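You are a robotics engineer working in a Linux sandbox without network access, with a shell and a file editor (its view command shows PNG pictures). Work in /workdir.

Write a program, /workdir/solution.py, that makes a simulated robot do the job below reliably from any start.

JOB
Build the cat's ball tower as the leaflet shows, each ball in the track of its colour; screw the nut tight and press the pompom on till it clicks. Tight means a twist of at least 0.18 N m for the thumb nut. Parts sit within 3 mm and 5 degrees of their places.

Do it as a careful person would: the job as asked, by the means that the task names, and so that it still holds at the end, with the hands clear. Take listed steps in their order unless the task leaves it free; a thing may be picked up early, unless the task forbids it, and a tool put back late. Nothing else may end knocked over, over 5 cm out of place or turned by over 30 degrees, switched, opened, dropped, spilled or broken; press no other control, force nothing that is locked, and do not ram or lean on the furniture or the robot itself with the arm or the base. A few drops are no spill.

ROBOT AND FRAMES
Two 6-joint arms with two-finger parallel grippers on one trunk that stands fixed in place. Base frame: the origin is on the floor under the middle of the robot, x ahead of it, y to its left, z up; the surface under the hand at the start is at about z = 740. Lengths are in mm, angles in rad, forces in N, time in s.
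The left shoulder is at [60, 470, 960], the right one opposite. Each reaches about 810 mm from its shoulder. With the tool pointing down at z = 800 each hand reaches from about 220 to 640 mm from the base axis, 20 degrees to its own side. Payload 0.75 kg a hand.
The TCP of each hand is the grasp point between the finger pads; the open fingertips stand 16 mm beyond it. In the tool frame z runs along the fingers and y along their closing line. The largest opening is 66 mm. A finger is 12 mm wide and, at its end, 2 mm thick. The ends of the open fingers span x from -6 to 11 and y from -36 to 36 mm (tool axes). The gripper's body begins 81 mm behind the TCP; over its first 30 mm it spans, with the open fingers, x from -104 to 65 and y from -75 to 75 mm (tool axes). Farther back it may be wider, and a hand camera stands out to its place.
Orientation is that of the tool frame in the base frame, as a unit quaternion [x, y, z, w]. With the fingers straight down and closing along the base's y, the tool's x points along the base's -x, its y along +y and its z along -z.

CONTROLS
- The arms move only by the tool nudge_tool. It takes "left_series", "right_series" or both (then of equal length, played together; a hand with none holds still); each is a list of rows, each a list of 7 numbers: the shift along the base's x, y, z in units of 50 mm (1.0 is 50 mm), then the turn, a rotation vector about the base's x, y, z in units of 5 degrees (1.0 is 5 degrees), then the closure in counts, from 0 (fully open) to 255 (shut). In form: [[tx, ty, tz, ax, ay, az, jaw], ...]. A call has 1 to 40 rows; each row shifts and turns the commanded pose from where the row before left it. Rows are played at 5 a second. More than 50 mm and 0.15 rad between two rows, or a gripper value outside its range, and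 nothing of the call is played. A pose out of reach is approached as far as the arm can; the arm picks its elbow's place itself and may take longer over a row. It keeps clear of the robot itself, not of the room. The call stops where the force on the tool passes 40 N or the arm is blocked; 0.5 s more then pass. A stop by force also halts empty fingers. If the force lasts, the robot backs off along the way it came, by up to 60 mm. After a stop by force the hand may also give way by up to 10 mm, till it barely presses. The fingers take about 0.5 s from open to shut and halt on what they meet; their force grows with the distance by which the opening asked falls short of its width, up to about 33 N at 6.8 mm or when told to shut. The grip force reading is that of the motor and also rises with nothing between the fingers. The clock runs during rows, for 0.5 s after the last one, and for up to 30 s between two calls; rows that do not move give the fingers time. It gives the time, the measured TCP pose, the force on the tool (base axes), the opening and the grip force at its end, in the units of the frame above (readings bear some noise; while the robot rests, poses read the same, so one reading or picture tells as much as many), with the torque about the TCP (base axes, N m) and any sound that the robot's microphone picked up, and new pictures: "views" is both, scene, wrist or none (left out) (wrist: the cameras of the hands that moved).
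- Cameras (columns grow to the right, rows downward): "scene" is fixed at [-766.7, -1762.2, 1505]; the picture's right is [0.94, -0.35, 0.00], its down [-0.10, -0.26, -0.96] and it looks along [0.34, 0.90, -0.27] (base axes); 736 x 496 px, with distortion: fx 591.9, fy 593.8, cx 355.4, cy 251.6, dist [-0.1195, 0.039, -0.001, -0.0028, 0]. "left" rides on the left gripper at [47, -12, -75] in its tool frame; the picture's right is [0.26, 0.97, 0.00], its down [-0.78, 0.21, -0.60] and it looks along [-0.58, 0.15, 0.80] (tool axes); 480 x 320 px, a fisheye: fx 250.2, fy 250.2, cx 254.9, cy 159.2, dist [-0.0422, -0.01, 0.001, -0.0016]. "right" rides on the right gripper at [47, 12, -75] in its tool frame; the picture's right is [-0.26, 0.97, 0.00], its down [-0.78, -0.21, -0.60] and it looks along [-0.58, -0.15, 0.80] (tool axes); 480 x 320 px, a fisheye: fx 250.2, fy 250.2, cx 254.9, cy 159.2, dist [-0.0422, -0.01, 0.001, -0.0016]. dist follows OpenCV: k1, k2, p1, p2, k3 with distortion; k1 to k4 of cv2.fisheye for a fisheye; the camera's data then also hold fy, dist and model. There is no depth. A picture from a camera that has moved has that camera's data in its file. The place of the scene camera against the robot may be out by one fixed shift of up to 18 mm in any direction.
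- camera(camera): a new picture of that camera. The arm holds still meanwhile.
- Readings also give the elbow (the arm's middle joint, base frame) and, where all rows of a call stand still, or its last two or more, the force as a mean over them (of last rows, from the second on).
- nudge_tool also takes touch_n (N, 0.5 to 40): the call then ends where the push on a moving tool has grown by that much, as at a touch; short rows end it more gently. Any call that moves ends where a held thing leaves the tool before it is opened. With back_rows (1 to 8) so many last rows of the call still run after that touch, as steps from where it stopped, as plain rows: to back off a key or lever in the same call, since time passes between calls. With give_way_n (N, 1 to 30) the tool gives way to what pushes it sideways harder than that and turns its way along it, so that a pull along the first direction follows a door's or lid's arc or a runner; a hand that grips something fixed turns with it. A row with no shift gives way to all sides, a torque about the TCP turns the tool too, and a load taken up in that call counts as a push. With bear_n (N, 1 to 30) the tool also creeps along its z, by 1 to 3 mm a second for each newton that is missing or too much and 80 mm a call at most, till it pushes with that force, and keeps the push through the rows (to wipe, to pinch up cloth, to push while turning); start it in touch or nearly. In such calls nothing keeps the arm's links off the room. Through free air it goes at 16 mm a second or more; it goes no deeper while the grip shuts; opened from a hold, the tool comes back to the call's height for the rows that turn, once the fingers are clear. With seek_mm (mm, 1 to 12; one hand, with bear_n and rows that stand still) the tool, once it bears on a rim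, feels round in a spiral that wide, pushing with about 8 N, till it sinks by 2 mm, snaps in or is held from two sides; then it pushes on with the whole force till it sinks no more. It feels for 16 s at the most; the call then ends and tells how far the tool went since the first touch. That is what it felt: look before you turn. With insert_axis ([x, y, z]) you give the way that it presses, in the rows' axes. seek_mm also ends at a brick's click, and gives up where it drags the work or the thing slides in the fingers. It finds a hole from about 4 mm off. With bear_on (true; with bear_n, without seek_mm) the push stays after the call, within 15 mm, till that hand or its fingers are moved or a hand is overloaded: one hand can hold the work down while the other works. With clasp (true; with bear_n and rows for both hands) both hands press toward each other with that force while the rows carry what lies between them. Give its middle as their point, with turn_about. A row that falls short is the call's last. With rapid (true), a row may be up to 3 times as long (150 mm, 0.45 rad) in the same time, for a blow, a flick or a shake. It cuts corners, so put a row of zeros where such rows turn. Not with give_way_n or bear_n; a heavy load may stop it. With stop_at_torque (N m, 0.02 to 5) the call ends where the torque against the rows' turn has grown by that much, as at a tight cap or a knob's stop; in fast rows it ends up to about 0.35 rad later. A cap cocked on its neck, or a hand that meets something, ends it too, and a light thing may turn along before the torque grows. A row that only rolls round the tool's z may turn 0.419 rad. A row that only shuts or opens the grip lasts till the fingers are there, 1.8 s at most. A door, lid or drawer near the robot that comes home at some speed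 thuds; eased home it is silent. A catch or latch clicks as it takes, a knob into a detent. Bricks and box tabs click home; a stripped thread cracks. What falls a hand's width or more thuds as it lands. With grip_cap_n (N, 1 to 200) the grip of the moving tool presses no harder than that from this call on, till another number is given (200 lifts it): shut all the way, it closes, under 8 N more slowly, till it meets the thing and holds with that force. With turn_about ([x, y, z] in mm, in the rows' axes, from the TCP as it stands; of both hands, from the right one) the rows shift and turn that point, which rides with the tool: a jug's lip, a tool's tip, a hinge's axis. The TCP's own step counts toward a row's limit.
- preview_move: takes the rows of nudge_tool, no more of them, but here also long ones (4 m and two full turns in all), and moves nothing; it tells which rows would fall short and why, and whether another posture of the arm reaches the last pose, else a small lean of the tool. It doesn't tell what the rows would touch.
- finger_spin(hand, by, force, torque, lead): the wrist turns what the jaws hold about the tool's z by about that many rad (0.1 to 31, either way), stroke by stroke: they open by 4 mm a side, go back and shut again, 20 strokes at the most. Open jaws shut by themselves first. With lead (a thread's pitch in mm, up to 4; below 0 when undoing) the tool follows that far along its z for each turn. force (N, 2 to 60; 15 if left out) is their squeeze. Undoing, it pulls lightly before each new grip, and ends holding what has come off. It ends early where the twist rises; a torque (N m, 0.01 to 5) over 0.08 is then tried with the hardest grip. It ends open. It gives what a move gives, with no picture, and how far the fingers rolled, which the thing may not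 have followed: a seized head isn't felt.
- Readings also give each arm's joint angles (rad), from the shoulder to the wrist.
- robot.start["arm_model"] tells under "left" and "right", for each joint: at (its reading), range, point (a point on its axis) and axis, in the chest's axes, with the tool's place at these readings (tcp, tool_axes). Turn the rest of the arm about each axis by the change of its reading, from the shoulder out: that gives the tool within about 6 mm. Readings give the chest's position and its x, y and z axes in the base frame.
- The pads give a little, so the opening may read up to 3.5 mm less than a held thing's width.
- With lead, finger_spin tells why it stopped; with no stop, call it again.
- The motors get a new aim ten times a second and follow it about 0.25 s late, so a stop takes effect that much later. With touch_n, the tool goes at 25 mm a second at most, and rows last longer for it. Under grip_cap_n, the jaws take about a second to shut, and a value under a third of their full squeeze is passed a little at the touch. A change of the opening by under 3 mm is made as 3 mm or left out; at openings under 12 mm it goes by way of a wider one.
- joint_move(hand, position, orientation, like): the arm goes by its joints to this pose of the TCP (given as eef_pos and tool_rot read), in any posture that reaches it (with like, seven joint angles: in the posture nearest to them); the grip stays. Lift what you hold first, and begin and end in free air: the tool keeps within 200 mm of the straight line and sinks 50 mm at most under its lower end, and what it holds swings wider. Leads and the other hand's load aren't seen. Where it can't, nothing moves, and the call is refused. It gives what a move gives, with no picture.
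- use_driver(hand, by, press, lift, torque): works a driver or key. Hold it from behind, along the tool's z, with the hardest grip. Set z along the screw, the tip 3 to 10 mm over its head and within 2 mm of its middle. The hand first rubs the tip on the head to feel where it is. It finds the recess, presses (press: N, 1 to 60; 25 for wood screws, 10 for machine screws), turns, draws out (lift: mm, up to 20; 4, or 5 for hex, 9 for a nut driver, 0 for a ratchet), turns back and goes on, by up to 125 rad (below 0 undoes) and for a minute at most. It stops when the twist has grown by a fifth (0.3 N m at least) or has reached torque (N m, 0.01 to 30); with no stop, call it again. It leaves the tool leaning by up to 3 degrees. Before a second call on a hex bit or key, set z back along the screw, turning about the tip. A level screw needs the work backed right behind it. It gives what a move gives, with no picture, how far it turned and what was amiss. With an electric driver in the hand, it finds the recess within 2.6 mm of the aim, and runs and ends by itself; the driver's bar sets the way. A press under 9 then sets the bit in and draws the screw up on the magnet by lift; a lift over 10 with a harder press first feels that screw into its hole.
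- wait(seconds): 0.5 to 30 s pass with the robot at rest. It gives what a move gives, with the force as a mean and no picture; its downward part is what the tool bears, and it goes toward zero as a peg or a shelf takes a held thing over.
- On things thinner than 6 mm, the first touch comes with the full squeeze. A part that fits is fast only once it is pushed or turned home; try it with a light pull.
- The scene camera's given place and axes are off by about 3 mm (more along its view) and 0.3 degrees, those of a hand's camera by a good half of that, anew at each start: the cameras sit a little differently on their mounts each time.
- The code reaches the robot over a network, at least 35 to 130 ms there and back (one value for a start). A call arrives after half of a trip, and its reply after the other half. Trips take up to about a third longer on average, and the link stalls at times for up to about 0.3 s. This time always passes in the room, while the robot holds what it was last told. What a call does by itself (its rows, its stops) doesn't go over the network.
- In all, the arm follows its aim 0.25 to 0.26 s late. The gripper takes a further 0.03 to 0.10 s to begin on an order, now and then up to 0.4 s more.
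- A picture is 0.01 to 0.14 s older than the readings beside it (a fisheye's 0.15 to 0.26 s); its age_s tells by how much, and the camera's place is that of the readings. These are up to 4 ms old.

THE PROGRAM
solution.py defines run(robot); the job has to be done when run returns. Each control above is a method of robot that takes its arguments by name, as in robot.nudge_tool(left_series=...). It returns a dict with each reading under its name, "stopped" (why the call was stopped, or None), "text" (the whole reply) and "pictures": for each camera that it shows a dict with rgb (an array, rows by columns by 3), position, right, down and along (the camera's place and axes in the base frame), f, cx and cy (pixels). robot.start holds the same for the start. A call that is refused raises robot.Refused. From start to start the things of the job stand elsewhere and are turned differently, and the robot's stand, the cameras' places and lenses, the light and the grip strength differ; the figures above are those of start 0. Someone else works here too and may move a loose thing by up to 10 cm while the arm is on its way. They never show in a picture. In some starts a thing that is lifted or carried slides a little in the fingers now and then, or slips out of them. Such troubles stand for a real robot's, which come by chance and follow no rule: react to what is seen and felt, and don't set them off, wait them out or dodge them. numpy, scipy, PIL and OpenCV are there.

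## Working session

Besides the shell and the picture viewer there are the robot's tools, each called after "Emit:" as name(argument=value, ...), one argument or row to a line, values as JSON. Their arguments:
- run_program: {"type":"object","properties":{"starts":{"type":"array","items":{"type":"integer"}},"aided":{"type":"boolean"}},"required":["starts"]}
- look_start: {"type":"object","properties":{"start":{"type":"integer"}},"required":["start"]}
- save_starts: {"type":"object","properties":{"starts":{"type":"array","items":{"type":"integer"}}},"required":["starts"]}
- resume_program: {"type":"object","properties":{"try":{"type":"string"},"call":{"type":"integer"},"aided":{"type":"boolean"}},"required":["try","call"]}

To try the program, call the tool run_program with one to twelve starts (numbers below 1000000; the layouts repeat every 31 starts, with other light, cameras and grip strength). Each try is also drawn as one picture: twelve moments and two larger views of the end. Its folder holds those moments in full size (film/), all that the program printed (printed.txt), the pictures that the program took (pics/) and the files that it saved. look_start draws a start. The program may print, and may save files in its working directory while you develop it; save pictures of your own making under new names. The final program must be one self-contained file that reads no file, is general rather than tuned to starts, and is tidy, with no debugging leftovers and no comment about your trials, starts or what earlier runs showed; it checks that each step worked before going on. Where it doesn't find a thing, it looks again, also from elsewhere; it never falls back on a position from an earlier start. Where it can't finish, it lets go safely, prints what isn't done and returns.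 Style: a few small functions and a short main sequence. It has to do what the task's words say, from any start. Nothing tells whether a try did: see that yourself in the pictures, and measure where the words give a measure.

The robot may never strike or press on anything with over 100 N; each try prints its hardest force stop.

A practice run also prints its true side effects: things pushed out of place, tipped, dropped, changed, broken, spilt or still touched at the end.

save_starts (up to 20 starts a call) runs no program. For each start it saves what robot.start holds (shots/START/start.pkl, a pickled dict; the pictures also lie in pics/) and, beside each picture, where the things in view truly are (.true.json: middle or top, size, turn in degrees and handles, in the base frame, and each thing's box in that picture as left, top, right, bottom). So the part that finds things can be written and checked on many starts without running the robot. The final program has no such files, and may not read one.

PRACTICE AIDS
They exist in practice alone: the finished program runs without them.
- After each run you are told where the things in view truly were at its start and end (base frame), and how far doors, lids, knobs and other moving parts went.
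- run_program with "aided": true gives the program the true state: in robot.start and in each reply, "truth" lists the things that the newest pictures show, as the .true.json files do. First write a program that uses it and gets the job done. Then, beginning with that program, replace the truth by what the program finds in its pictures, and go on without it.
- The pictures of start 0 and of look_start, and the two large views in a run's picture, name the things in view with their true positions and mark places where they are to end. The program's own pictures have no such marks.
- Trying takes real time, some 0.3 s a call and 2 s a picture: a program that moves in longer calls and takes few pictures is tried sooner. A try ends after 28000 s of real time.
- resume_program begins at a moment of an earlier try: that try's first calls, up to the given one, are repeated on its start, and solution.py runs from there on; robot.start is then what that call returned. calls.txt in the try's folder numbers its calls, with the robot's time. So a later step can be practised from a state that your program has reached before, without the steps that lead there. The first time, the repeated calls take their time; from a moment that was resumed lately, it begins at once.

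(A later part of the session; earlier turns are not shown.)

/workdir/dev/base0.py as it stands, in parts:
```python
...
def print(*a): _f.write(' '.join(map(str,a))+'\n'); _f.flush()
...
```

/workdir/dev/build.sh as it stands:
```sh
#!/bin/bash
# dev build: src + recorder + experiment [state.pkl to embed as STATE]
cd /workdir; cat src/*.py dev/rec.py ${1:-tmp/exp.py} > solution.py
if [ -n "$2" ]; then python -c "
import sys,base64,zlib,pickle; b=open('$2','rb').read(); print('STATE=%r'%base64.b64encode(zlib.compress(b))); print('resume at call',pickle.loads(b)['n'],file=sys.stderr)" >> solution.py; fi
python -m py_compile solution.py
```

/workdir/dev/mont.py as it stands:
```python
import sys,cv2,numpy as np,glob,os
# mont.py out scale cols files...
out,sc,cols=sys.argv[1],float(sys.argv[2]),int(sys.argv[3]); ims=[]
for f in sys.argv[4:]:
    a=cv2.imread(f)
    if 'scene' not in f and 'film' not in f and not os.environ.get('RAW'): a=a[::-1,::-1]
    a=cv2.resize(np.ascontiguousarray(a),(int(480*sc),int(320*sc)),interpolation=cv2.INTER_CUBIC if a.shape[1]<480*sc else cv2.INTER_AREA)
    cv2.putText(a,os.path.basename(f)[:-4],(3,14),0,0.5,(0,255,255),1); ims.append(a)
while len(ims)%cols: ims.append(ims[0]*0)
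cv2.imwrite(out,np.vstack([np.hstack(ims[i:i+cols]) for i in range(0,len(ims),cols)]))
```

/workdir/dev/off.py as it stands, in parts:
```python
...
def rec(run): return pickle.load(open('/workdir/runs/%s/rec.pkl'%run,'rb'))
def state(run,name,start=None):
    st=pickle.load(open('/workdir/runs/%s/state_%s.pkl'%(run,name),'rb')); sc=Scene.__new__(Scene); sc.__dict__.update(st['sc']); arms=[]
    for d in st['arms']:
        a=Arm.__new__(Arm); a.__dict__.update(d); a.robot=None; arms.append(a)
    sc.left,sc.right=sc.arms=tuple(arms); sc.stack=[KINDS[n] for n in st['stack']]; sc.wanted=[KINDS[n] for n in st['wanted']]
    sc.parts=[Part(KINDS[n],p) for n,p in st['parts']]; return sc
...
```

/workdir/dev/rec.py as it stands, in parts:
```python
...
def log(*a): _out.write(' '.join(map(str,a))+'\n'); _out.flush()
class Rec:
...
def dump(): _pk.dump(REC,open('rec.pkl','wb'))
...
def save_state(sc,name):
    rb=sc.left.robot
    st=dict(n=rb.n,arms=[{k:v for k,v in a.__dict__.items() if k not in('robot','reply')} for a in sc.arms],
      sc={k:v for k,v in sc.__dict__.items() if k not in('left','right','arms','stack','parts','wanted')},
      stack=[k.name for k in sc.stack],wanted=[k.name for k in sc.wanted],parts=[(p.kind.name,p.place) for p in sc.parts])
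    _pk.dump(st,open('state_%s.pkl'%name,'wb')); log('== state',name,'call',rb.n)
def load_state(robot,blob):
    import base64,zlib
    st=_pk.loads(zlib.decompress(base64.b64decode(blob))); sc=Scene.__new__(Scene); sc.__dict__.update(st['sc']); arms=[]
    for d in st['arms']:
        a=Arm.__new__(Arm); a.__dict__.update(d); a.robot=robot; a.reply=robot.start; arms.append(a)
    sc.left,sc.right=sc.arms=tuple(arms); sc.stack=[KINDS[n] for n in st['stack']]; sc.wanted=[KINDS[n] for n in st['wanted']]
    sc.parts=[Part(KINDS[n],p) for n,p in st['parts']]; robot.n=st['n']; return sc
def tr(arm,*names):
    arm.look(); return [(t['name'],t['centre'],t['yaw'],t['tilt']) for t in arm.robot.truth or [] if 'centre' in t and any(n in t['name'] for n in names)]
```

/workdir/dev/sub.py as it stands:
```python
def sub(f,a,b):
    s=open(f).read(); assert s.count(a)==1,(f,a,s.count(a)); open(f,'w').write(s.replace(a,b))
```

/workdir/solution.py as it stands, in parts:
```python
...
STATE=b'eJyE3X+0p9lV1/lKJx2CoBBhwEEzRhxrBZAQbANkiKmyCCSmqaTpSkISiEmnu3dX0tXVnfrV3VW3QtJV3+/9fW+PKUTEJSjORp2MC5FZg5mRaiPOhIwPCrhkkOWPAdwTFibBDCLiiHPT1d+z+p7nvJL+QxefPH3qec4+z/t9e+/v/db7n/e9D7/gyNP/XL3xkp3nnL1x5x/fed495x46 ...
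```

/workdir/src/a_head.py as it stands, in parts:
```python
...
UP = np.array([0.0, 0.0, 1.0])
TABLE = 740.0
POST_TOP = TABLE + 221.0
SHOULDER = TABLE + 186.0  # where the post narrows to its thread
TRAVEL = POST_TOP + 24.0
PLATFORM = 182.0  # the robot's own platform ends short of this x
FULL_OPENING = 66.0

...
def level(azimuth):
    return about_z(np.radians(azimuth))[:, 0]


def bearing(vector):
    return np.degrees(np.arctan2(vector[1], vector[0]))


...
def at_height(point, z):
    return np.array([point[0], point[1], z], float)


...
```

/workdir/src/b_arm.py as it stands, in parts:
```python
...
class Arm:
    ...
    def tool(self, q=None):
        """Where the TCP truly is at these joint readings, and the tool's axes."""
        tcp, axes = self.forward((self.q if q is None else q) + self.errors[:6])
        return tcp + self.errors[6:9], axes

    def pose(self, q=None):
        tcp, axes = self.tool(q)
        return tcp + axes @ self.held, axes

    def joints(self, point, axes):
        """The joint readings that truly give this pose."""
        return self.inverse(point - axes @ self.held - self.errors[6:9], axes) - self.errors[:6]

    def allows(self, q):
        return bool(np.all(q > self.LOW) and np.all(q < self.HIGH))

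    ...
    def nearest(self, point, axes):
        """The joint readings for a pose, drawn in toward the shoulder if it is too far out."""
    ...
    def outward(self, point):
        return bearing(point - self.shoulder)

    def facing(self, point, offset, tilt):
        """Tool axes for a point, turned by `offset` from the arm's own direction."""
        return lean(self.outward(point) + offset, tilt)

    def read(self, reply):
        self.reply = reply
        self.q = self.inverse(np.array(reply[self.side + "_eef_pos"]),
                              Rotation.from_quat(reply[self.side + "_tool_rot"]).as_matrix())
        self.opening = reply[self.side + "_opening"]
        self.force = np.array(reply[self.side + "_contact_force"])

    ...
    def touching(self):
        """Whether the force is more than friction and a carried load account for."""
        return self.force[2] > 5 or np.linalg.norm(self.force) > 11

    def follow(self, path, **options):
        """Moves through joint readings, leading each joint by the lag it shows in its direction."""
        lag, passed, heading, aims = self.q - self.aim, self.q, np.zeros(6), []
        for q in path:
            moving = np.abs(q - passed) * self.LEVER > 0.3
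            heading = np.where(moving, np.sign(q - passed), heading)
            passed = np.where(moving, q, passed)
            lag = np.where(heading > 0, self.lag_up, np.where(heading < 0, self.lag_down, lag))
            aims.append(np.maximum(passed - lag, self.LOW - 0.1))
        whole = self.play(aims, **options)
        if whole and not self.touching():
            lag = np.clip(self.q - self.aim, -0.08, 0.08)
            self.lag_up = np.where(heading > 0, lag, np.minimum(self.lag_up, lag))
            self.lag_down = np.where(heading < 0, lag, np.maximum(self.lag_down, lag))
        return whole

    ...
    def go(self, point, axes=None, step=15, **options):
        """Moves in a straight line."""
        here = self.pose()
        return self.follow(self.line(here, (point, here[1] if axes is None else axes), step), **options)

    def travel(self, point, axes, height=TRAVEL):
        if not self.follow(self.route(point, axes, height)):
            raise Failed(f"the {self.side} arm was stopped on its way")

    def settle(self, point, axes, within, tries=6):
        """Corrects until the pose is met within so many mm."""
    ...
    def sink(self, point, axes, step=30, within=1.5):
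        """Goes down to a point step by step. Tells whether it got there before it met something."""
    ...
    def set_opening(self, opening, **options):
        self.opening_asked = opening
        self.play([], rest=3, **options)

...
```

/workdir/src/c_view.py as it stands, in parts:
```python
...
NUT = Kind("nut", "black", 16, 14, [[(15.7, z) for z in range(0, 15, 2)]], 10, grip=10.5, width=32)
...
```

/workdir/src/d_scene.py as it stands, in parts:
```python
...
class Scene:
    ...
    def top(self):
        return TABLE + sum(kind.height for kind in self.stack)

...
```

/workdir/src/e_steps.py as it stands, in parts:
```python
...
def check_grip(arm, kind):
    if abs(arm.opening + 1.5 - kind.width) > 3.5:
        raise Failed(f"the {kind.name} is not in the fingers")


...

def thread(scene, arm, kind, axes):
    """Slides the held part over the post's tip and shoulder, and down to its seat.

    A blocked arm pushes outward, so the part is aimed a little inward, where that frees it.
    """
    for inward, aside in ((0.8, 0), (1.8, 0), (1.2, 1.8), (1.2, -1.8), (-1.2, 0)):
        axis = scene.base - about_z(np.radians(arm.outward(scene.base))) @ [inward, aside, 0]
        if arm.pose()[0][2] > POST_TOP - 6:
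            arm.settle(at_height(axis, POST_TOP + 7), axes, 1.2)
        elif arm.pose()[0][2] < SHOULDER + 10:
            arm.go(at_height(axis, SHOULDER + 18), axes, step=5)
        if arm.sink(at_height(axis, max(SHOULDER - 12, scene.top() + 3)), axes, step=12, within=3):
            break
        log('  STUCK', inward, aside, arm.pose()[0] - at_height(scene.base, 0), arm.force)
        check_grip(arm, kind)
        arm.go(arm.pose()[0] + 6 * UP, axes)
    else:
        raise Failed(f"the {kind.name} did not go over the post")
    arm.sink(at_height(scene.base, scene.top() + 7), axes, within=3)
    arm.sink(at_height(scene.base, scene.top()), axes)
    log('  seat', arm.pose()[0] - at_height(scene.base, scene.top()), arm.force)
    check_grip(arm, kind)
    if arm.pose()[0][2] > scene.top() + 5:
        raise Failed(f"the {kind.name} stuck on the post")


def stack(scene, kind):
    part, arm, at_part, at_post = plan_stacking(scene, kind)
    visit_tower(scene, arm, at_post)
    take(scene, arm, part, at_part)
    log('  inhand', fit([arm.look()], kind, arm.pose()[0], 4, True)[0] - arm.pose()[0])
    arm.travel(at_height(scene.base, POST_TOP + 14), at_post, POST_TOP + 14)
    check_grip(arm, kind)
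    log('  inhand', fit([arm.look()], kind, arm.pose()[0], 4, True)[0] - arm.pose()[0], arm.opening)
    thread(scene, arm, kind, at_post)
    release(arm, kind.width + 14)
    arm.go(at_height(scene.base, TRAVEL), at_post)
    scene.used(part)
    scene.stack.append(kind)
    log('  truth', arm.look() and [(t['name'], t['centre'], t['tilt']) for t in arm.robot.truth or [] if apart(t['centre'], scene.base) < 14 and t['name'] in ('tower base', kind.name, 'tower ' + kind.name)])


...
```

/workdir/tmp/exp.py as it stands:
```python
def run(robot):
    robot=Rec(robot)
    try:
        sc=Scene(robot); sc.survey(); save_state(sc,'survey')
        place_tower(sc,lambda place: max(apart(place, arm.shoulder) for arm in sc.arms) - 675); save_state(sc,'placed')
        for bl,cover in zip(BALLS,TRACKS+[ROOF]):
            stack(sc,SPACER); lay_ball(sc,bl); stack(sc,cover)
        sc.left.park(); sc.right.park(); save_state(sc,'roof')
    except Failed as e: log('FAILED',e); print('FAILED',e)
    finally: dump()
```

View /workdir/tmp/m.png

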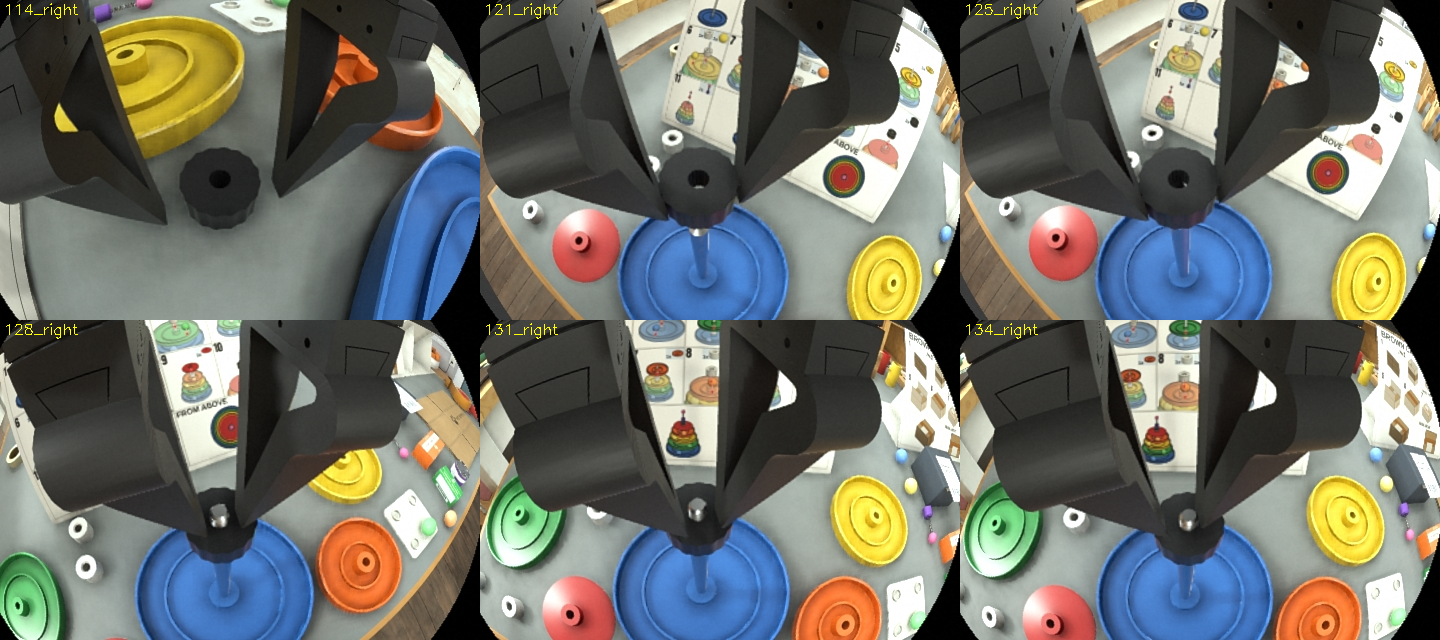

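View /workdir/start0/pics/000_scene.png

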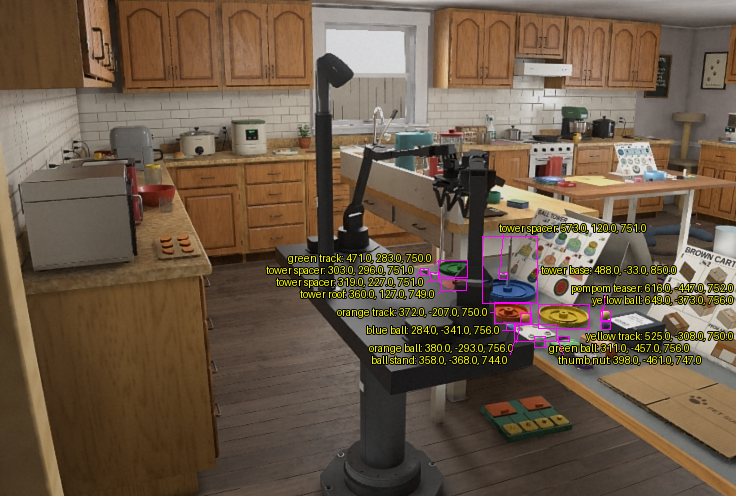

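```bash
cd /workdir; cat > tmp/e2.py <<'E'
def run(robot):
    robot=Rec(robot)
    try:
        sc=load_state(robot,STATE); arm=sc.right
        tip=at_height(sc.base,POST_TOP); axes=arm.facing(tip,180,0)
        for dz in (-3,-9,-15,-19,-22,-24):
            arm.go(tip+dz*UP,axes); print(dz,arm.pose()[0]-tip,arm.force)
        print(tr(arm,'nut'))
        for k in range(5):
            r=robot.finger_spin(hand='right',by=6.28,lead=1.25,torque=0.3); arm.read(r); arm.opening_asked=arm.opening; print(arm.pose()[0]-tip,arm.force,arm.opening,r['time_s'],r['stopped'],r['text'].split('\n')[-3:],tr(arm,'nut','base'))
    except Failed as e: log('FAILED',e); print('FAILED',e)
    finally: dump()
E
dev/build.sh tmp/e2.py runs/015_start3/state_nut.pkl
```

```text
resume at call 94
```

Emit:
resume_program(
  try="015_start3",
  call=94,
  aided=true,
)

```text
start 3: the program ran to its end; ended at 455 s after 17 calls; force stops 0; side effects: wj tower foot is still touched; picture: runs/016_start3/film.png
truly, at the start (base frame, mm): tower base middle [488.0, -83.0, 850.0], turned -90.0 degrees; blue ball middle [671.0, -505.0, 756.0], turned -118.0 degrees; tower spacer middle [334.0, 189.0, 751.0], turned -115.0 degrees; green track middle [490.0, 226.0, 750.0], turned -85.0 degrees; green ball middle [330.0, -426.0, 760.0], turned 31.0 degrees; tower spacer middle [347.0, 302.0, 751.0], turned 82.0 degrees; yellow track middle [525.0, -358.0, 750.0], turned -90.0 degrees; yellow ball middle [592.0, -493.0, 756.0], turned -61.0 degrees; tower spacer middle [517.0, 69.0, 751.0], turned 52.0 degrees; orange track middle [363.0, -270.0, 750.0], turned -91.0 degrees; orange ball middle [300.0, -510.0, 756.0], turned -164.0 degrees; tower spacer middle [580.0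, 71.0, 751.0], turned -168.0 degrees; tower roof middle [360.0, 77.0, 749.0], turned -90.0 degrees; thumb nut middle [511.0, -241.0, 747.0], turned -170.0 degrees; pompom teaser middle [502.0, -525.0, 752.0], turned 174.0 degrees; ball stand middle [358.0, -418.0, 744.0], turned -90.0 degrees
truly, at the end (base frame, mm): tower base middle [413.0, -101.0, 850.0], turned -109.0 degrees; tower spacer middle [334.0, 189.0, 751.0], turned -115.0 degrees; green track middle [490.0, 226.0, 750.0], turned -85.0 degrees; green ball middle [330.0, -426.0, 760.0], turned 31.0 degrees; tower spacer middle [347.0, 302.0, 751.0], turned 82.0 degrees; yellow track middle [525.0, -358.0, 750.0], turned -90.0 degrees; yellow ball middle [592.0, -493.0, 756.0], turned -61.0 degrees; tower spacer middle [517.0, 69.0, 751.0], turned 52.0 degrees; orange track middle [363.0, -270.0, 750.0], turned -91.0 degrees; orange ball middle [300.0, -510.0, 756.0], turned -164.0 degrees; tower spacer middle [580.0, 71.0, 751.0], turned -168.0 degrees; tower roof middle [360.0, 77.0, 749.0], turned -90.0 degrees; thumb nut middle [413.0, -101.0, 941.0], turned 44.0 degrees; pompom teaser middle [502.0, -525.0, 752.0], turned 174.0 degrees; ball tower leaflet middle [712.0, -83.0, 873.0], turned -90.0 degrees; ball stand middle [358.0, -418.0, 744.0], turned -90.0 degrees
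-3 [ 0.03  0.42 -1.24] [1.2 0.5 0.1]
-9 [-0.06  0.91 -7.54] [0.8 0.4 1.9]
-15 [ -0.36   0.81 -16.34] [1.4 2.4 1.7]
-19 [ -0.25   1.1  -20.34] [3.2 4.4 2. ]
-22 [ -0.94  -0.27 -20.82] [ 1.3  0.5 -1.9]
-24 [ -0.18   0.69 -21.33] [0.9 2.9 1.4]
[('thumb nut', [422.0, -89.0, 947.0], -20.0, 0)]
[  0.21   1.72 -21.43] [-1.9 -1.9 -1.2] 65.8 273.0 None ['head pan, tilt: [-0.133, 0.913]', 'fingers rolled: 6.283', 'strokes: 4'] [('tower base', [422.0, -89.0, 850.0], -88.0, 0), ('thumb nut', [422.0, -89.0, 946.0], -20.0, 0)]
[ -1.63   1.49 -57.79] [-1.7 -1.4 -1.1] 65.9 332.6 None ['head pan, tilt: [-0.133, 0.913]', 'fingers rolled: 6.283', 'strokes: 4'] [('tower base', [418.0, -91.0, 850.0], -102.0, 0), ('thumb nut', [418.0, -91.0, 945.0], -25.0, 0)]
[ -3.2   -1.36 -60.03] [-0.5 -0.8 -0.2] 38.1 364.6 None ['head pan, tilt: [-0.133, 0.913]', 'fingers rolled: 6.283', 'strokes: 4'] [('tower base', [417.0, -92.0, 850.0], -104.0, 0), ('thumb nut', [417.0, -92.0, 944.0], -23.0, 0)]
[ -6.17  -5.24 -82.49] [-1.6 -2.2  0.4] 12.5 414.1 the grip shut on nothing ['fingers rolled: 5.76', 'strokes: 3', 'stopped: the grip shut on nothing'] [('tower base', [417.0, -94.0, 850.0], -105.0, 0), ('thumb nut', [417.0, -94.0, 942.0], 8.0, 0)]
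[-12.64 -16.85 -97.21] [ 1.3 -1.8 -0.3] 42.1 454.5 None ['head pan, tilt: [-0.133, 0.913]', 'fingers rolled: 6.283', 'strokes: 5'] [('tower base', [413.0, -101.0, 850.0], -109.0, 0), ('thumb nut', [413.0, -101.0, 941.0], 44.0, 0)]
```

```bash
cd /workdir; python - <<'E'
import sys; sys.path.insert(0,'dev')
from off import *
R=rec('016_start3')
for n,kw,r in R[6:]:
    print(n,{k:v for k,v in kw.items()},r['time_s'],r['right_eef_pos'],r['right_joint angles'],r['right_opening'],r['right_torque'])
print(R[8][2]['text'][:1500])
E
python dev/mont.py tmp/m.png 1 3 $(ls runs/016_start3/pics/*right.png | tail -6)
```

```text
nudge_tool {'right_series': [[0.010923514218910668, 0.012145486610519356, -0.0633991324314843, 0.028311669152143726, -0.0256300349739966, 0.005278485408958796, 255.0], [0, 0, 0, 0, 0, 0, 255.0], [0, 0, 0, 0, 0, 0, 255.0]]} 234.8 [420.0, -84.8, 959.0] [0.833, 0.614, 0.0, 0.998, -0.035, 1.501, 0.019] 30.4 [-0.24, 0.05, -0.05]
nudge_tool {'right_series': [[0, 0, 0, 0, 0, 0, 255.0]], 'views': 'wrist'} 235.6 [420.2, -84.3, 958.8] [0.833, 0.614, 0.0, 0.998, -0.035, 1.497, 0.019] 30.4 [-0.24, -0.01, -0.04]
finger_spin {'hand': 'right', 'by': 6.28, 'lead': 1.25, 'torque': 0.3} 273.0 [420.8, -83.5, 958.8] [0.833, 0.644, 0.0, 0.946, -0.033, 1.546, -0.014] 65.8 [0.03, -0.06, -0.01]
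nudge_tool {'right_series': [[0, 0, 0, 0, 0, 0, 0.7727272727272777]], 'views': 'wrist'} 273.8 [420.9, -83.5, 959.0] [0.833, 0.644, 0.0, 0.946, -0.033, 1.546, -0.014] 65.8 [0.05, -0.05, -0.01]
finger_spin {'hand': 'right', 'by': 6.28, 'lead': 1.25, 'torque': 0.3} 332.6 [418.6, -83.5, 922.6] [0.843, 0.644, 0.0, 1.068, -0.052, 1.419, -0.03] 65.9 [-0.02, -0.01, -0.02]
nudge_tool {'right_series': [[0, 0, 0, 0, 0, 0, 0.3863636363636247]], 'views': 'wrist'} 333.4 [418.7, -83.4, 922.7] [0.841, 0.644, 0.0, 1.066, -0.052, 1.419, -0.03] 65.9 [-0.01, -0.02, 0.0]
finger_spin {'hand': 'right', 'by': 6.28, 'lead': 1.25, 'torque': 0.3} 364.6 [417.0, -86.4, 920.4] [0.843, 0.628, 0.0, 1.103, -0.056, 1.396, -0.054] 38.1 [0.02, -0.04, -0.04]
nudge_tool {'right_series': [[0, 0, 0, 0, 0, 0, 107.79545454545455]], 'views': 'wrist'} 365.4 [417.1, -86.4, 920.6] [0.841, 0.628, 0.0, 1.103, -0.056, 1.396, -0.054] 38.1 [-0.01, -0.02, 0.03]
finger_spin {'hand': 'right', 'by': 6.28, 'lead': 1.25, 'torque': 0.3} 414.1 [415.6, -90.8, 897.9] [0.838, 0.637, 0.0, 1.166, -0.054, 1.333, -0.595] 12.5 [-0.01, -0.07, -0.03]
nudge_tool {'right_series': [[0, 0, 0, 0, 0, 0, 206.70454545454544]], 'views': 'wrist'} 415.5 [415.6, -91.1, 898.3] [0.836, 0.639, 0.0, 1.161, -0.052, 1.342, -0.595] 13.4 [0.01, -0.04, 0.01]
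finger_spin {'hand': 'right', 'by': 6.28, 'lead': 1.25, 'torque': 0.3} 454.5 [409.9, -96.0, 882.9] [0.843, 0.637, 0.0, 1.216, -0.066, 1.3, 2.543] 42.1 [0.2, -0.04, 0.03]
nudge_tool {'right_series': [[0, 0, 0, 0, 0, 0, 92.34090909090908]], 'views': 'wrist'} 455.3 [409.7, -95.9, 883.0] [0.845, 0.637, 0.0, 1.216, -0.066, 1.3, 2.543] 42.1 [0.16, -0.04, -0.01]
time_s: 273.0
left_eef_pos: [323.9, 471.4, 1053.5]
left_tool_rot: [0.004, 1.0, 0.003, 0.006]
left_contact_force: [0.4, 0.1, 0.5]
left_mean force: [0.05, 0.14, 0.02]
left_torque: [-0.01, 0.02, -0.01]
left_opening: 65.9
left_finger_force: 0.1
left_joint angles: [0.0, -0.321, 0.0, 1.925, -0.007, 1.525, -0.009]
left_elbow: [21.9, 470.1, 1263.1]
right_eef_pos: [420.8, -83.5, 958.8]
right_tool_rot: [-0.41, 0.912, -0.014, 0.009]
right_contact_force: [-1.9, -1.9, -1.2]
right_mean force: [-0.54, -0.99, -1.23]
right_torque: [0.03, -0.06, -0.01]
right_opening: 65.8
right_finger_force: 0.0
right_joint angles: [0.833, 0.644, 0.0, 0.946, -0.033, 1.546, -0.014]
right_elbow: [212.9, -302.1, 1163.9]
chest position: [0.0, 0.0, 960.2]
chest axes: [[1.0, 0.0, 0.0], [0.0, 1.0, 0.0], [0.0, 0.0, 1.0]]
head pan, tilt: [-0.133, 0.913]
fingers rolled: 6.283
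strokes: 4
```

View /workdir/tmp/m.png

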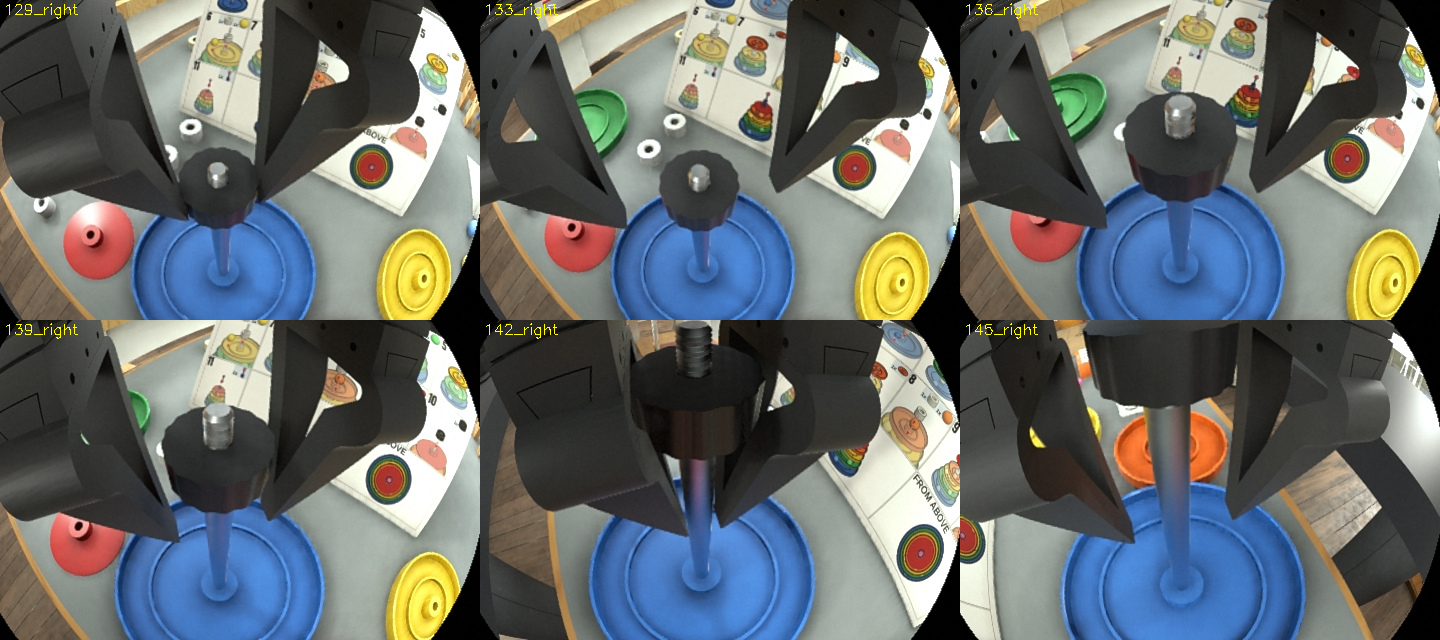

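```bash
cd /workdir
python - <<'E'
import sys; sys.path.insert(0,'dev')
from off import *
sc=state('013_start8','roof'); a=sc.right; print(sc.base,a.links,a.crook,[(p.kind.name,p.place) for p in sc.parts])
for R in (545,575,600,630,655,675):
    c=at_height(a.shoulder+R*level(45),948)
    for t in (15,25,35,45,55,65):
        ok=[o for o in range(-90,91,5) if a.allows(q:=a.joints(c,a.facing(c,o+180,-t))) and q[2]>0.7]
        print(R,t,(min(ok),max(ok)) if ok else None,end=' | ')
    print()
c=at_height(sc.base,948)
for o in range(60,-61,-20): print(o,a.joints(c,a.facing(c,o+180,-35)))
E
```

```text
[461.95 -66.75 740.  ] [np.float64(305.86972717155254), np.float64(300.02743207913505), np.float64(199.71895253080012)] -0.19590975541810862 [('nut', array([ 758.02, -368.71,  740.  ])), ('cap', array([ 465.83, -484.5 ,  740.  ])), ('pompom', array([ 431.55, -440.6 ,  740.  ])), ('stand', array([ 353.28, -400.4 ,  740.  ]))]
545 15 (-90, 90) | 545 25 (-90, 90) | 545 35 (-90, 90) | 545 45 (-90, 90) | 545 55 (-90, 90) | 545 65 (-90, 90) | 
575 15 (-65, 65) | 575 25 (-70, 70) | 575 35 (-75, 75) | 575 45 (-80, 80) | 575 55 (-80, 80) | 575 65 (-80, 80) | 
600 15 (-30, 30) | 600 25 (-55, 55) | 600 35 (-65, 65) | 600 45 (-70, 70) | 600 55 (-70, 70) | 600 65 (-70, 70) | 
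630 15 None | 630 25 (-30, 30) | 630 35 (-50, 50) | 630 45 (-55, 55) | 630 55 (-60, 60) | 630 65 (-65, 65) | 
655 15 None | 655 25 None | 655 35 (-35, 35) | 655 45 (-45, 45) | 655 55 (-55, 55) | 655 65 (-55, 55) | 
675 15 None | 675 25 None | 675 35 (-20, 20) | 675 45 (-40, 40) | 675 55 (-45, 45) | 675 65 (-50, 50) | 
60 [ 0.59  0.63  1.11  0.59  1.23 -1.42]
40 [ 0.63  0.5   1.34  0.54  0.93 -1.12]
20 [ 0.7   0.41  1.48  0.36  0.7  -0.67]
0 [ 0.79  0.38  1.52 -0.02  0.6  -0.01]
-20 [ 0.88  0.41  1.48 -0.4   0.7   0.65]
-40 [ 0.95  0.5   1.34 -0.58  0.93  1.1 ]
-60 [ 0.99  0.63  1.1  -0.63  1.23  1.39]
```

```bash
cd /workdir; python - <<'E'
import sys; sys.path.insert(0,'dev')
from sub import sub
f='src/e_steps.py'
sub(f,'''def thread(scene, arm, kind, axes):''','''def thread(scene, arm, kind, axes, seat):''')
sub(f,'''max(SHOULDER - 12, scene.top() + 3)), axes''','''max(SHOULDER - 12, seat + 3)), axes''')
sub(f,'''    arm.sink(at_height(scene.base, scene.top() + 7), axes, within=3)
    arm.sink(at_height(scene.base, scene.top()), axes)
    log('  seat', arm.pose()[0] - at_height(scene.base, scene.top()), arm.force)
    check_grip(arm, kind)
    if arm.pose()[0][2] > scene.top() + 5:''','''    arm.sink(at_height(scene.base, seat + 7), axes, within=3)
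    arm.sink(at_height(scene.base, seat), axes)
    log('  seat', arm.pose()[0] - at_height(scene.base, seat), arm.force)
    check_grip(arm, kind)
    if arm.pose()[0][2] > seat + 5:''')
sub(f,'''    thread(scene, arm, kind, at_post)''','''    thread(scene, arm, kind, at_post, THREAD if kind is NUT else scene.top())''')
sub('src/a_head.py','''SHOULDER = TABLE + 186.0  # where the post narrows to its thread
''','''SHOULDER = TABLE + 186.0  # where the post narrows
THREAD = TABLE + 200.0  # where the nut's foot meets the thread
PITCH = 1.25
''')
sub('src/b_arm.py','''    def follow(self, path, **options):''','''    def follow(self, path, free=True, **options):''')
sub('src/b_arm.py','''        if whole and not self.touching():''','''        if whole and free and not self.touching():''')
E
cat > tmp/e2.py <<'E'
def run(robot):
    robot=Rec(robot)
    try:
        sc=load_state(robot,STATE); arm=sc.right
        stack(sc,NUT); print(tr(arm,'nut','base','roof'))
        c=at_height(sc.base,THREAD+NUT.grip); A=lambda o: arm.facing(c,o+180,-35)
        arm.travel(c+40*UP,A(55)); arm.opening_asked=50; arm.sink(c,A(55),step=12); arm.settle(c,A(55),1.0)
        print(arm.pose()[0]-c,tr(arm,'nut'))
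        save_state(sc,'screw')
    except Failed as e: log('FAILED',e); print('FAILED',e)
    finally: dump()
E
dev/build.sh tmp/e2.py runs/013_start8/state_roof.pkl
```

```text
resume at call 384
```

Emit:
resume_program(
  try="013_start8",
  call=384,
  aided=true,
)

```text
start 8: the program ran to its end; ended at 955 s after 30 calls; force stops 0; side effects: none; picture: runs/017_start8/film.png
truly, at the start (base frame, mm): tower base middle [488.0, -82.0, 850.0], turned -90.0 degrees; blue ball middle [352.0, -493.0, 756.0], turned -163.0 degrees; tower spacer middle [358.0, 237.0, 751.0], turned -173.0 degrees; green track middle [500.0, 212.0, 750.0], turned -90.0 degrees; green ball middle [519.0, -232.0, 756.0], turned -120.0 degrees; tower spacer middle [299.0, 232.0, 751.0], turned -69.0 degrees; yellow track middle [525.0, -357.0, 750.0], turned -90.0 degrees; yellow ball middle [548.0, -486.0, 756.0], turned 124.0 degrees; tower spacer middle [323.0, -49.0, 751.0], turned -72.0 degrees; orange track middle [372.0, -258.0, 750.0], turned -90.0 degrees; orange ball middle [365.0, -433.0, 760.0], turned -66.0 degrees; tower spacer middle [362.0, 318.0, 751.0], turned 82.0 degrees; tower roof middle [335.0, 86.0, 749.0], turned -90.0 degrees; thumb nut middle [765.0, -369.0, 747.0], turned 42.0 degrees; pompom teaser middle [455.0, -463.0, 752.0], turned 127.0 degrees; ball stand middle [357.0, -404.0, 744.0], turned -90.0 degrees
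truly, at the end (base frame, mm): tower base middle [468.0, -68.0, 850.0], turned -98.0 degrees; blue ball middle [407.0, -128.0, 766.0], turned -54.0 degrees; green track middle [468.0, -68.0, 799.0], turned -131.0 degrees; green ball middle [416.0, -121.0, 808.0], turned -107.0 degrees; yellow track middle [468.0, -68.0, 841.0], turned 1.0 degrees; yellow ball middle [425.0, -111.0, 850.0], turned 176.0 degrees; orange track middle [468.0, -68.0, 883.0], turned -85.0 degrees; orange ball middle [432.0, -102.0, 892.0], turned -27.0 degrees; tower roof middle [468.0, -68.0, 924.0], turned -89.0 degrees; thumb nut middle [468.0, -68.0, 947.0], turned 85.0 degrees; pompom teaser middle [455.0, -463.0, 752.0], turned 127.0 degrees; ball tower leaflet middle [709.0, -61.0, 873.0], turned -90.0 degrees; ball stand middle [357.0, -404.0, 744.0], turned -91.0 degrees; kitchen scale middle [720.0, 500.0, 909.0], turned 90.0 degrees
[('tower base', [468.0, -68.0, 850.0], -98.0, 0), ('tower roof', [468.0, -68.0, 924.0], -89.0, 0), ('thumb nut', [468.0, -68.0, 947.0], 85.0, 0)]
[-0.63  0.02 -0.55] [('thumb nut', [468.0, -68.0, 947.0], 85.0, 0)]
```

```bash
cd /workdir; cat runs/017_start8/out.txt | cut -c1-200; python dev/mont.py tmp/m.png 1 3 $(ls runs/017_start8/pics/*right.png | tail -9)
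cat > tmp/e2.py <<'E'
def run(robot):
    robot=Rec(robot)
    try:
        sc=load_state(robot,STATE); arm=sc.right
        c=at_height(sc.base,THREAD+NUT.grip); A=lambda o: arm.facing(c,o+180,-35)
        def arc(a,b): return [arm.nearest(c,A(o)) for o in np.linspace(a,b,int(abs(a-b)/5)+1)[1:]]
        def show(t): 
            T=np.array(arm.reply['right_torque']); ax=arm.tool()[1]
            log(t,arm.pose()[0]-c,round(bearing(-ax[:,0])-arm.outward(c),1),'F',arm.force,'T',T,round(T@ax[:,2],2),'dq',(1000*(arm.q-arm.aim)).round(),arm.opening)
        arm.opening_asked=44
        for a in (55,27.5,0,-27.5): arm.follow(arc(a,a-27.5)); show('dry')
        for a in (-55,-27.5,0,27.5): arm.follow(arc(a,a+27.5)); show('back')
        for k in range(4):
            arm.settle(c,A(55),1.0); arm.set_opening(0); show('shut')
            if k<2:
                for a in (55,27.5,0,-27.5): arm.follow(arc(a,a-27.5),free=False); show('turn')
            else: arm.follow(arc(55,-55),free=False); show('turn')
            arm.set_opening(44); show('open')
            c[2]-=PITCH*110/360
            arm.follow(arc(-55,55)); show('back'); log(tr(arm,'nut','base'))
        save_state(sc,'screw')
    except Failed as e: log('FAILED',e); print('FAILED',e)
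    finally: dump()
E
dev/build.sh tmp/e2.py runs/017_start8/state_screw.pkl
```

```text
nut [(0.38, 'right'), (4.01, 'right')]
  tower roof [-0.49 -1.39] 0.74
  sight nut [-0.17 -0.83  0.  ] 0.97
      sink [1.59 1.63 2.57] 790 [-1.5 -0.1  1.3]
      sink [0.29 0.98 0.73] 776 [ 0.  -0.4  0.5]
  sight nut [-0.36  0.04  0.  ] 0.88
      sink [-1.54  0.87 -2.2 ] 751 [-4.5  0.3  2. ]
  sight nut [ 0.07 -0.39  0.  ] 0.72
  at grip [0.61 0.82 0.67] [-3.6 -0.4  0.8]
  closed 30.0
  inhand [ 0.86  1.08 -2.03]
  inhand [ 0.46  0.36 -0.25] 30.0
      sink [-0.32  0.32  6.21] 963 [-0.5  0.4  1.8]
      sink [ 0.69 -0.76 -0.67] 950 [ 0.4 -0.1  0.9]
      sink [ 0.52 -1.04 -0.46] 943 [1.2 1.5 1. ]
      sink [ 0.57 -1.08  0.81] 941 [-1.6 -3.6  4.3]
  seat [ 0.57 -1.08  0.81] [-1.6 -3.6  4.3]
  truth [('tower base', [468.0, -68.0, 850.0], 0)]
      sink [ 2.1  -0.13 -1.51] 977 [ 0.8 -0.3  0.4]
      sink [-1.62  1.61  0.31] 965 [ 0.  -0.7  0.8]
      sink [0.05 0.62 1.43] 955 [-0.4 -0.4  1.5]
      sink [ 0.67 -0.91 -0.6 ] 950 [0.9 0.1 1.4]
== state screw call 414resume at call 414
```

View /workdir/tmp/m.png

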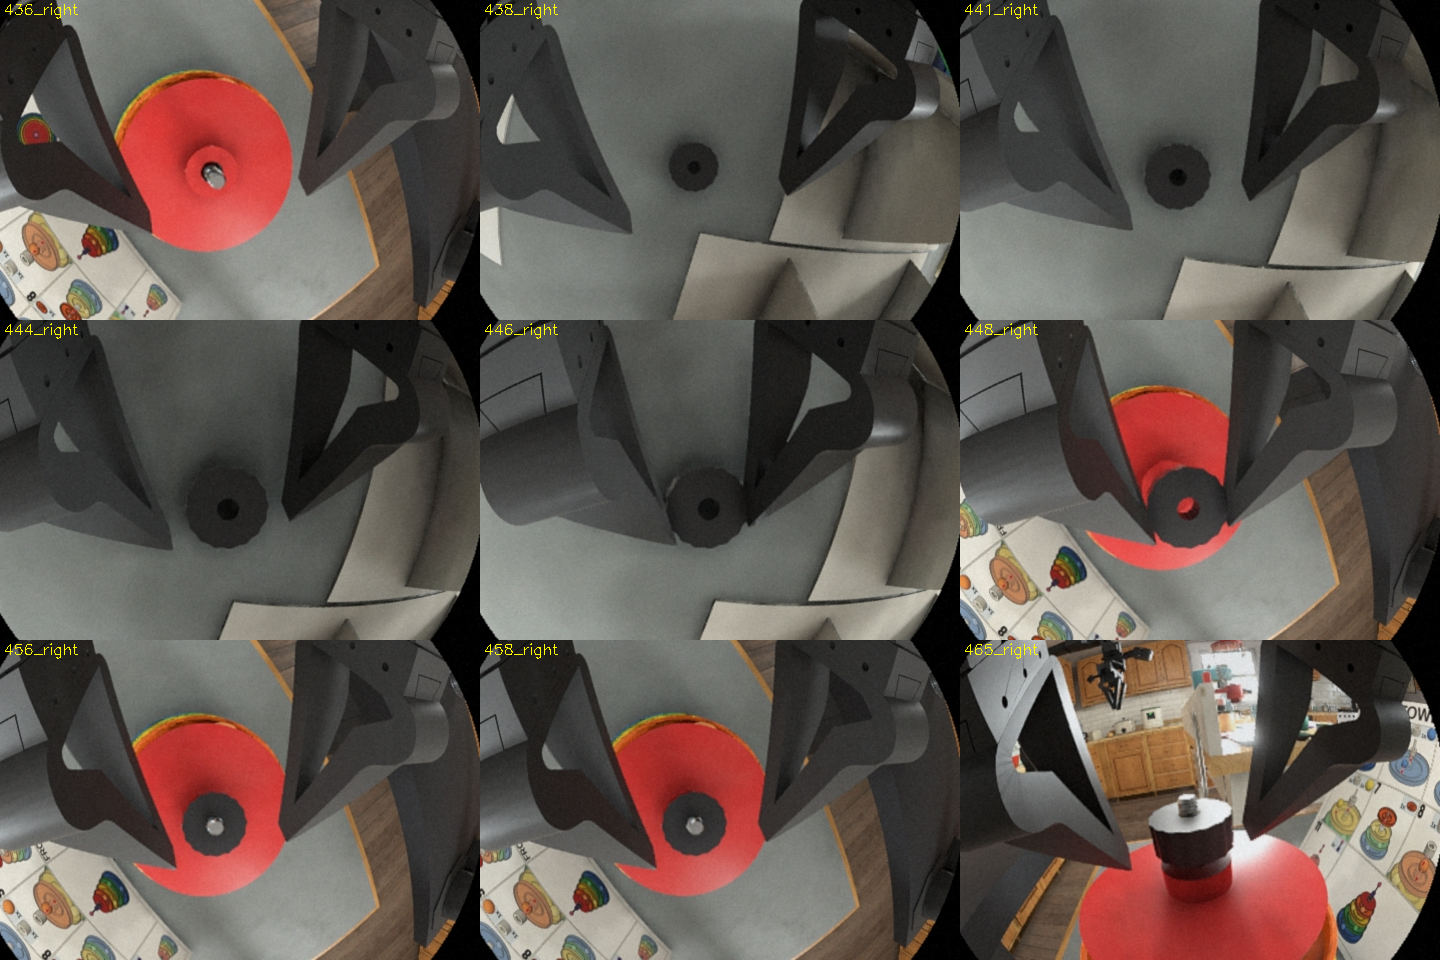

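Emit:
resume_program(
  try="017_start8",
  call=414,
  aided=true,
)

```text
start 8: the program ran to its end; ended at 1041 s after 42 calls; force stops 0; side effects: none; picture: runs/018_start8/film.png
truly, at the start (base frame, mm): tower base middle [488.0, -82.0, 850.0], turned -90.0 degrees; blue ball middle [352.0, -493.0, 756.0], turned -163.0 degrees; tower spacer middle [358.0, 237.0, 751.0], turned -173.0 degrees; green track middle [500.0, 212.0, 750.0], turned -90.0 degrees; green ball middle [519.0, -232.0, 756.0], turned -120.0 degrees; tower spacer middle [299.0, 232.0, 751.0], turned -69.0 degrees; yellow track middle [525.0, -357.0, 750.0], turned -90.0 degrees; yellow ball middle [548.0, -486.0, 756.0], turned 124.0 degrees; tower spacer middle [323.0, -49.0, 751.0], turned -72.0 degrees; orange track middle [372.0, -258.0, 750.0], turned -90.0 degrees; orange ball middle [365.0, -433.0, 760.0], turned -66.0 degrees; tower spacer middle [362.0, 318.0, 751.0], turned 82.0 degrees; tower roof middle [335.0, 86.0, 749.0], turned -90.0 degrees; thumb nut middle [765.0, -369.0, 747.0], turned 42.0 degrees; pompom teaser middle [455.0, -463.0, 752.0], turned 127.0 degrees; ball stand middle [357.0, -404.0, 744.0], turned -90.0 degrees
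truly, at the end (base frame, mm): tower base middle [468.0, -68.0, 850.0], turned -98.0 degrees; blue ball middle [407.0, -128.0, 766.0], turned -54.0 degrees; green track middle [468.0, -68.0, 799.0], turned -131.0 degrees; green ball middle [416.0, -121.0, 808.0], turned -107.0 degrees; yellow track middle [468.0, -69.0, 841.0], turned 1.0 degrees; yellow ball middle [425.0, -111.0, 850.0], turned 176.0 degrees; orange track middle [468.0, -68.0, 883.0], turned -85.0 degrees; orange ball middle [432.0, -102.0, 892.0], turned -27.0 degrees; tower roof middle [468.0, -68.0, 924.0], turned -89.0 degrees; thumb nut middle [468.0, -68.0, 946.0], turned 6.0 degrees; pompom teaser middle [455.0, -463.0, 752.0], turned 127.0 degrees; ball tower leaflet middle [709.0, -61.0, 873.0], turned -90.0 degrees; ball stand middle [357.0, -404.0, 744.0], turned -91.0 degrees; kitchen scale middle [720.0, 500.0, 909.0], turned 90.0 degrees
```

```bash
cd /workdir; cat runs/018_start8/out.txt | cut -c1-200
```

```text
dry [-0.89  0.21 -1.57] 27.6 F [ 3.6  1.1 -1. ] T [0.   0.05 0.03] 0.0 dq [ -6.  30.   4.   5.   2. -11.] 44.0
dry [-0.29  0.51  1.19] 0.3 F [2.4 2.  0.5] T [-0.05  0.05 -0.02] 0.02 dq [ -5.  29.   4.   4.   2. -13.] 44.0
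dry [-0.08 -0.04  3.29] -28.3 F [-1.8 -2.5  0.3] T [ 0.07 -0.03  0.02] 0.02 dq [ -7.   2.  14.  12.  -0. -12.] 44.0
dry [0.74 1.15 0.63] -55.3 F [-1.7 -3.6 -0.7] T [ 0.04 -0.06  0.02] 0.01 dq [-4.  8.  6.  4.  4. -4.] 44.0
back [-0.65  0.26 -1.99] -27.6 F [ 1.8  3.6 -2. ] T [-0.07  0.01 -0.04] -0.0 dq [-1. 29. 10. -8. -4.  8.] 44.0
back [0.63 1.03 1.63] 0.1 F [ 0.8  2.5 -1.7] T [ 0.07 -0.04 -0.02] 0.03 dq [ -4.  29.   5.   9.  -3. -10.] 44.0
back [-2.12 -1.17 -0.65] 27.7 F [-1.7 -2.2 -1.1] T [ 0.03 -0.05 -0.02] -0.01 dq [-2.  3. 18.  3. -4. -7.] 44.0
back [ 1.03 -1.46 -0.82] 54.9 F [-2.8 -0.6  0.1] T [-0.02 -0.05 -0.06] 0.02 dq [-4.  7. 10. -4.  6. -3.] 44.0
shut [0.66 0.12 0.27] 54.5 F [ 1.4  1.3 -0.3] T [ 0.05 -0.06 -0.05] 0.0 dq [-6. 33. -1. -1. 11. -2.] 30.0
turn [ 0.49 -0.14  0.85] 27.4 F [3.  2.7 0.4] T [-0.04  0.04  0.01] 0.01 dq [-5. 31.  1.  4.  3. -3.] 30.0
turn [ 0.35 -0.24  1.52] 0.3 F [2.9 3.3 0.9] T [-0.03  0.01 -0.01] -0.0 dq [ -8.  29.   5.  14.  -0. -19.] 30.0
turn [0.28 0.08 1.01] -27.7 F [-1.6 -2.7  0.3] T [0.08 0.   0.01] 0.04 dq [-6.  5. 12.  7.  2. -5.] 30.0
turn [0.45 0.63 0.11] -54.8 F [-0.4 -1.7 -2.6] T [ 0.06 -0.26  0.07] 0.0 dq [-6.  5. 16.  5. -4. -9.] 30.0
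open [0.96 0.3  0.52] -55.1 F [-0.6 -0.8  0.5] T [ 0.01  0.03 -0.06] 0.05 dq [-6.  5. 15.  2. -3. -5.] 44.0
back [-0.02  0.37  0.26] 55.4 F [-2.  -1.6 -0.9] T [-0.03 -0.05  0.01] -0.03 dq [-2.  7.  8. -4.  5. -4.] 44.0
[('tower base', [468.0, -68.0, 850.0], -98.0, 0), ('thumb nut', [468.0, -68.0, 947.0], -25.0, 0)]
shut [0.98 0.3  0.1 ] 55.1 F [-2.7 -1.1  0.4] T [ 0.   -0.09 -0.09] 0.02 dq [-5. 11.  4. -1.  8. -3.] 30.7
turn [ 0.92 -0.01  0.07] 27.8 F [ 4.5  3.9 -0.1] T [-0.13  0.16  0.07] 0.01 dq [ -7.  36.  -5.   9.  11. -14.] 30.7
turn [0.42 0.3  0.08] 0.4 F [ 4.4  4.6 -1.1] T [-0.11  0.18  0.02] 0.01 dq [ -6.  34.  -1.   9.   6. -15.] 30.7
turn [ 0.45  0.45 -0.08] -27.1 F [-0.2 -0.6 -2.2] T [ 0.13 -0.17  0.04] 0.01 dq [-5.  5. 15. -1. -6. -6.] 30.7
turn [ 0.54  0.51 -0.1 ] -54.4 F [-1.2 -1.7 -0.5] T [ 0.   -0.08  0.05] -0.03 dq [ -6.   6.  12.   4.  -2. -14.] 30.7
open [ 0.51  0.5  -0.11] -55.1 F [-1.8 -2.4 -0.5] T [ 0.04 -0.04  0.02] 0.01 dq [-6.  7.  9.  7.  1. -6.] 43.7
back [ 0.91 -0.4  -0.54] 54.3 F [-3.3 -1.7 -0.4] T [ 0.01 -0.06  0.  ] -0.03 dq [-3.  8.  8. -7.  3.  6.] 43.7
[('tower base', [468.0, -68.0, 850.0], -98.0, 0), ('thumb nut', [468.0, -68.0, 947.0], -135.0, 0)]
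shut [ 0.82 -0.18  0.08] 54.7 F [5.7 3.2 0. ] T [0.05 0.1  0.01] 0.04 dq [-9. 36. -7. -6.  7.  4.] 30.7
turn [ 0.36  0.68 -0.46] -54.5 F [-2.1 -3.7  0.6] T [ 0.02 -0.05  0.06] -0.03 dq [-11.   6.  10.   4.   3. -12.] 30.7
open [-0.8   2.18  0.04] -54.8 F [-1.8 -2.5 -0.3] T [ 0.05 -0.04  0.02] 0.02 dq [-8.  6. 10.  3.  3. -4.] 43.7
back [1.72 0.43 0.87] 55.0 F [-2.8 -2.2 -0.2] T [ 0.02 -0.04 -0.06] 0.02 dq [-4. 10.  2. -4. 10. -0.] 43.7
[('tower base', [468.0, -68.0, 850.0], -98.0, 0), ('thumb nut', [468.0, -68.0, 946.0], 116.0, 0)]
shut [1.   0.53 0.88] 54.8 F [-1.8 -0.5 -0.2] T [ 0.05  0.07 -0.05] 0.08 dq [-5. 11.  1. -4.  6.  3.] 30.0
turn [1.09 0.41 0.42] -54.4 F [ 1.4 -0.6 -0.6] T [0.   0.06 0.07] -0.06 dq [-13.   5.   9.   0.  -7. -14.] 30.0
open [-1.58  1.99  0.13] -54.6 F [-0.2 -1.1 -1. ] T [-0.03 -0.04  0.04] -0.05 dq [-8.  3. 12. -1. -6. -5.] 44.0
back [-0.01 -0.33 -0.3 ] 55.0 F [-2.7 -1.8  0. ] T [ 0.02 -0.05 -0.03] -0.01 dq [ -2.   8.   4. -11.   6.   6.] 44.0
[('tower base', [468.0, -68.0, 850.0], -98.0, 0), ('thumb nut', [468.0, -68.0, 946.0], 6.0, 0)]
== state screw call 456
```

```bash
cd /workdir; cat > tmp/e2.py <<'E'
def run(robot):
    robot=Rec(robot)
    try:
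        sc=load_state(robot,STATE); arm=sc.right
        c=at_height(sc.base,THREAD+NUT.grip-1.5); A=lambda o: arm.facing(c,o+180,-35)
        def arc(a,b): return [arm.nearest(c,A(o)) for o in np.linspace(a,b,int(abs(a-b)/5)+1)[1:]]
        def show(t): 
            T=np.array(arm.reply['right_torque']); ax=arm.tool()[1]
            log(t,arm.pose()[0]-c,round(bearing(-ax[:,0])-arm.outward(c),1),'F',arm.force,'T',T,round(T@ax[:,2],2),'dq',(1000*(arm.q-arm.aim)).round(),arm.opening)
        for k in range(18):
            arm.settle(c,A(55),1.0); save_state(sc,'s%d'%k); arm.set_opening(0)
            whole=arm.follow(arc(55,-55),free=False,stop_at_torque=0.25); show('turn')
            if not whole: log(tr(arm,'nut','base','roof')); show('look'); break
            arm.set_opening(44)
            c[2]-=PITCH*110/360
            arm.follow(arc(-55,55)); log(tr(arm,'nut','base'))
    except Failed as e: log('FAILED',e); print('FAILED',e)
    finally: dump()
E
dev/build.sh tmp/e2.py runs/018_start8/state_screw.pkl
```

```text
resume at call 456
```

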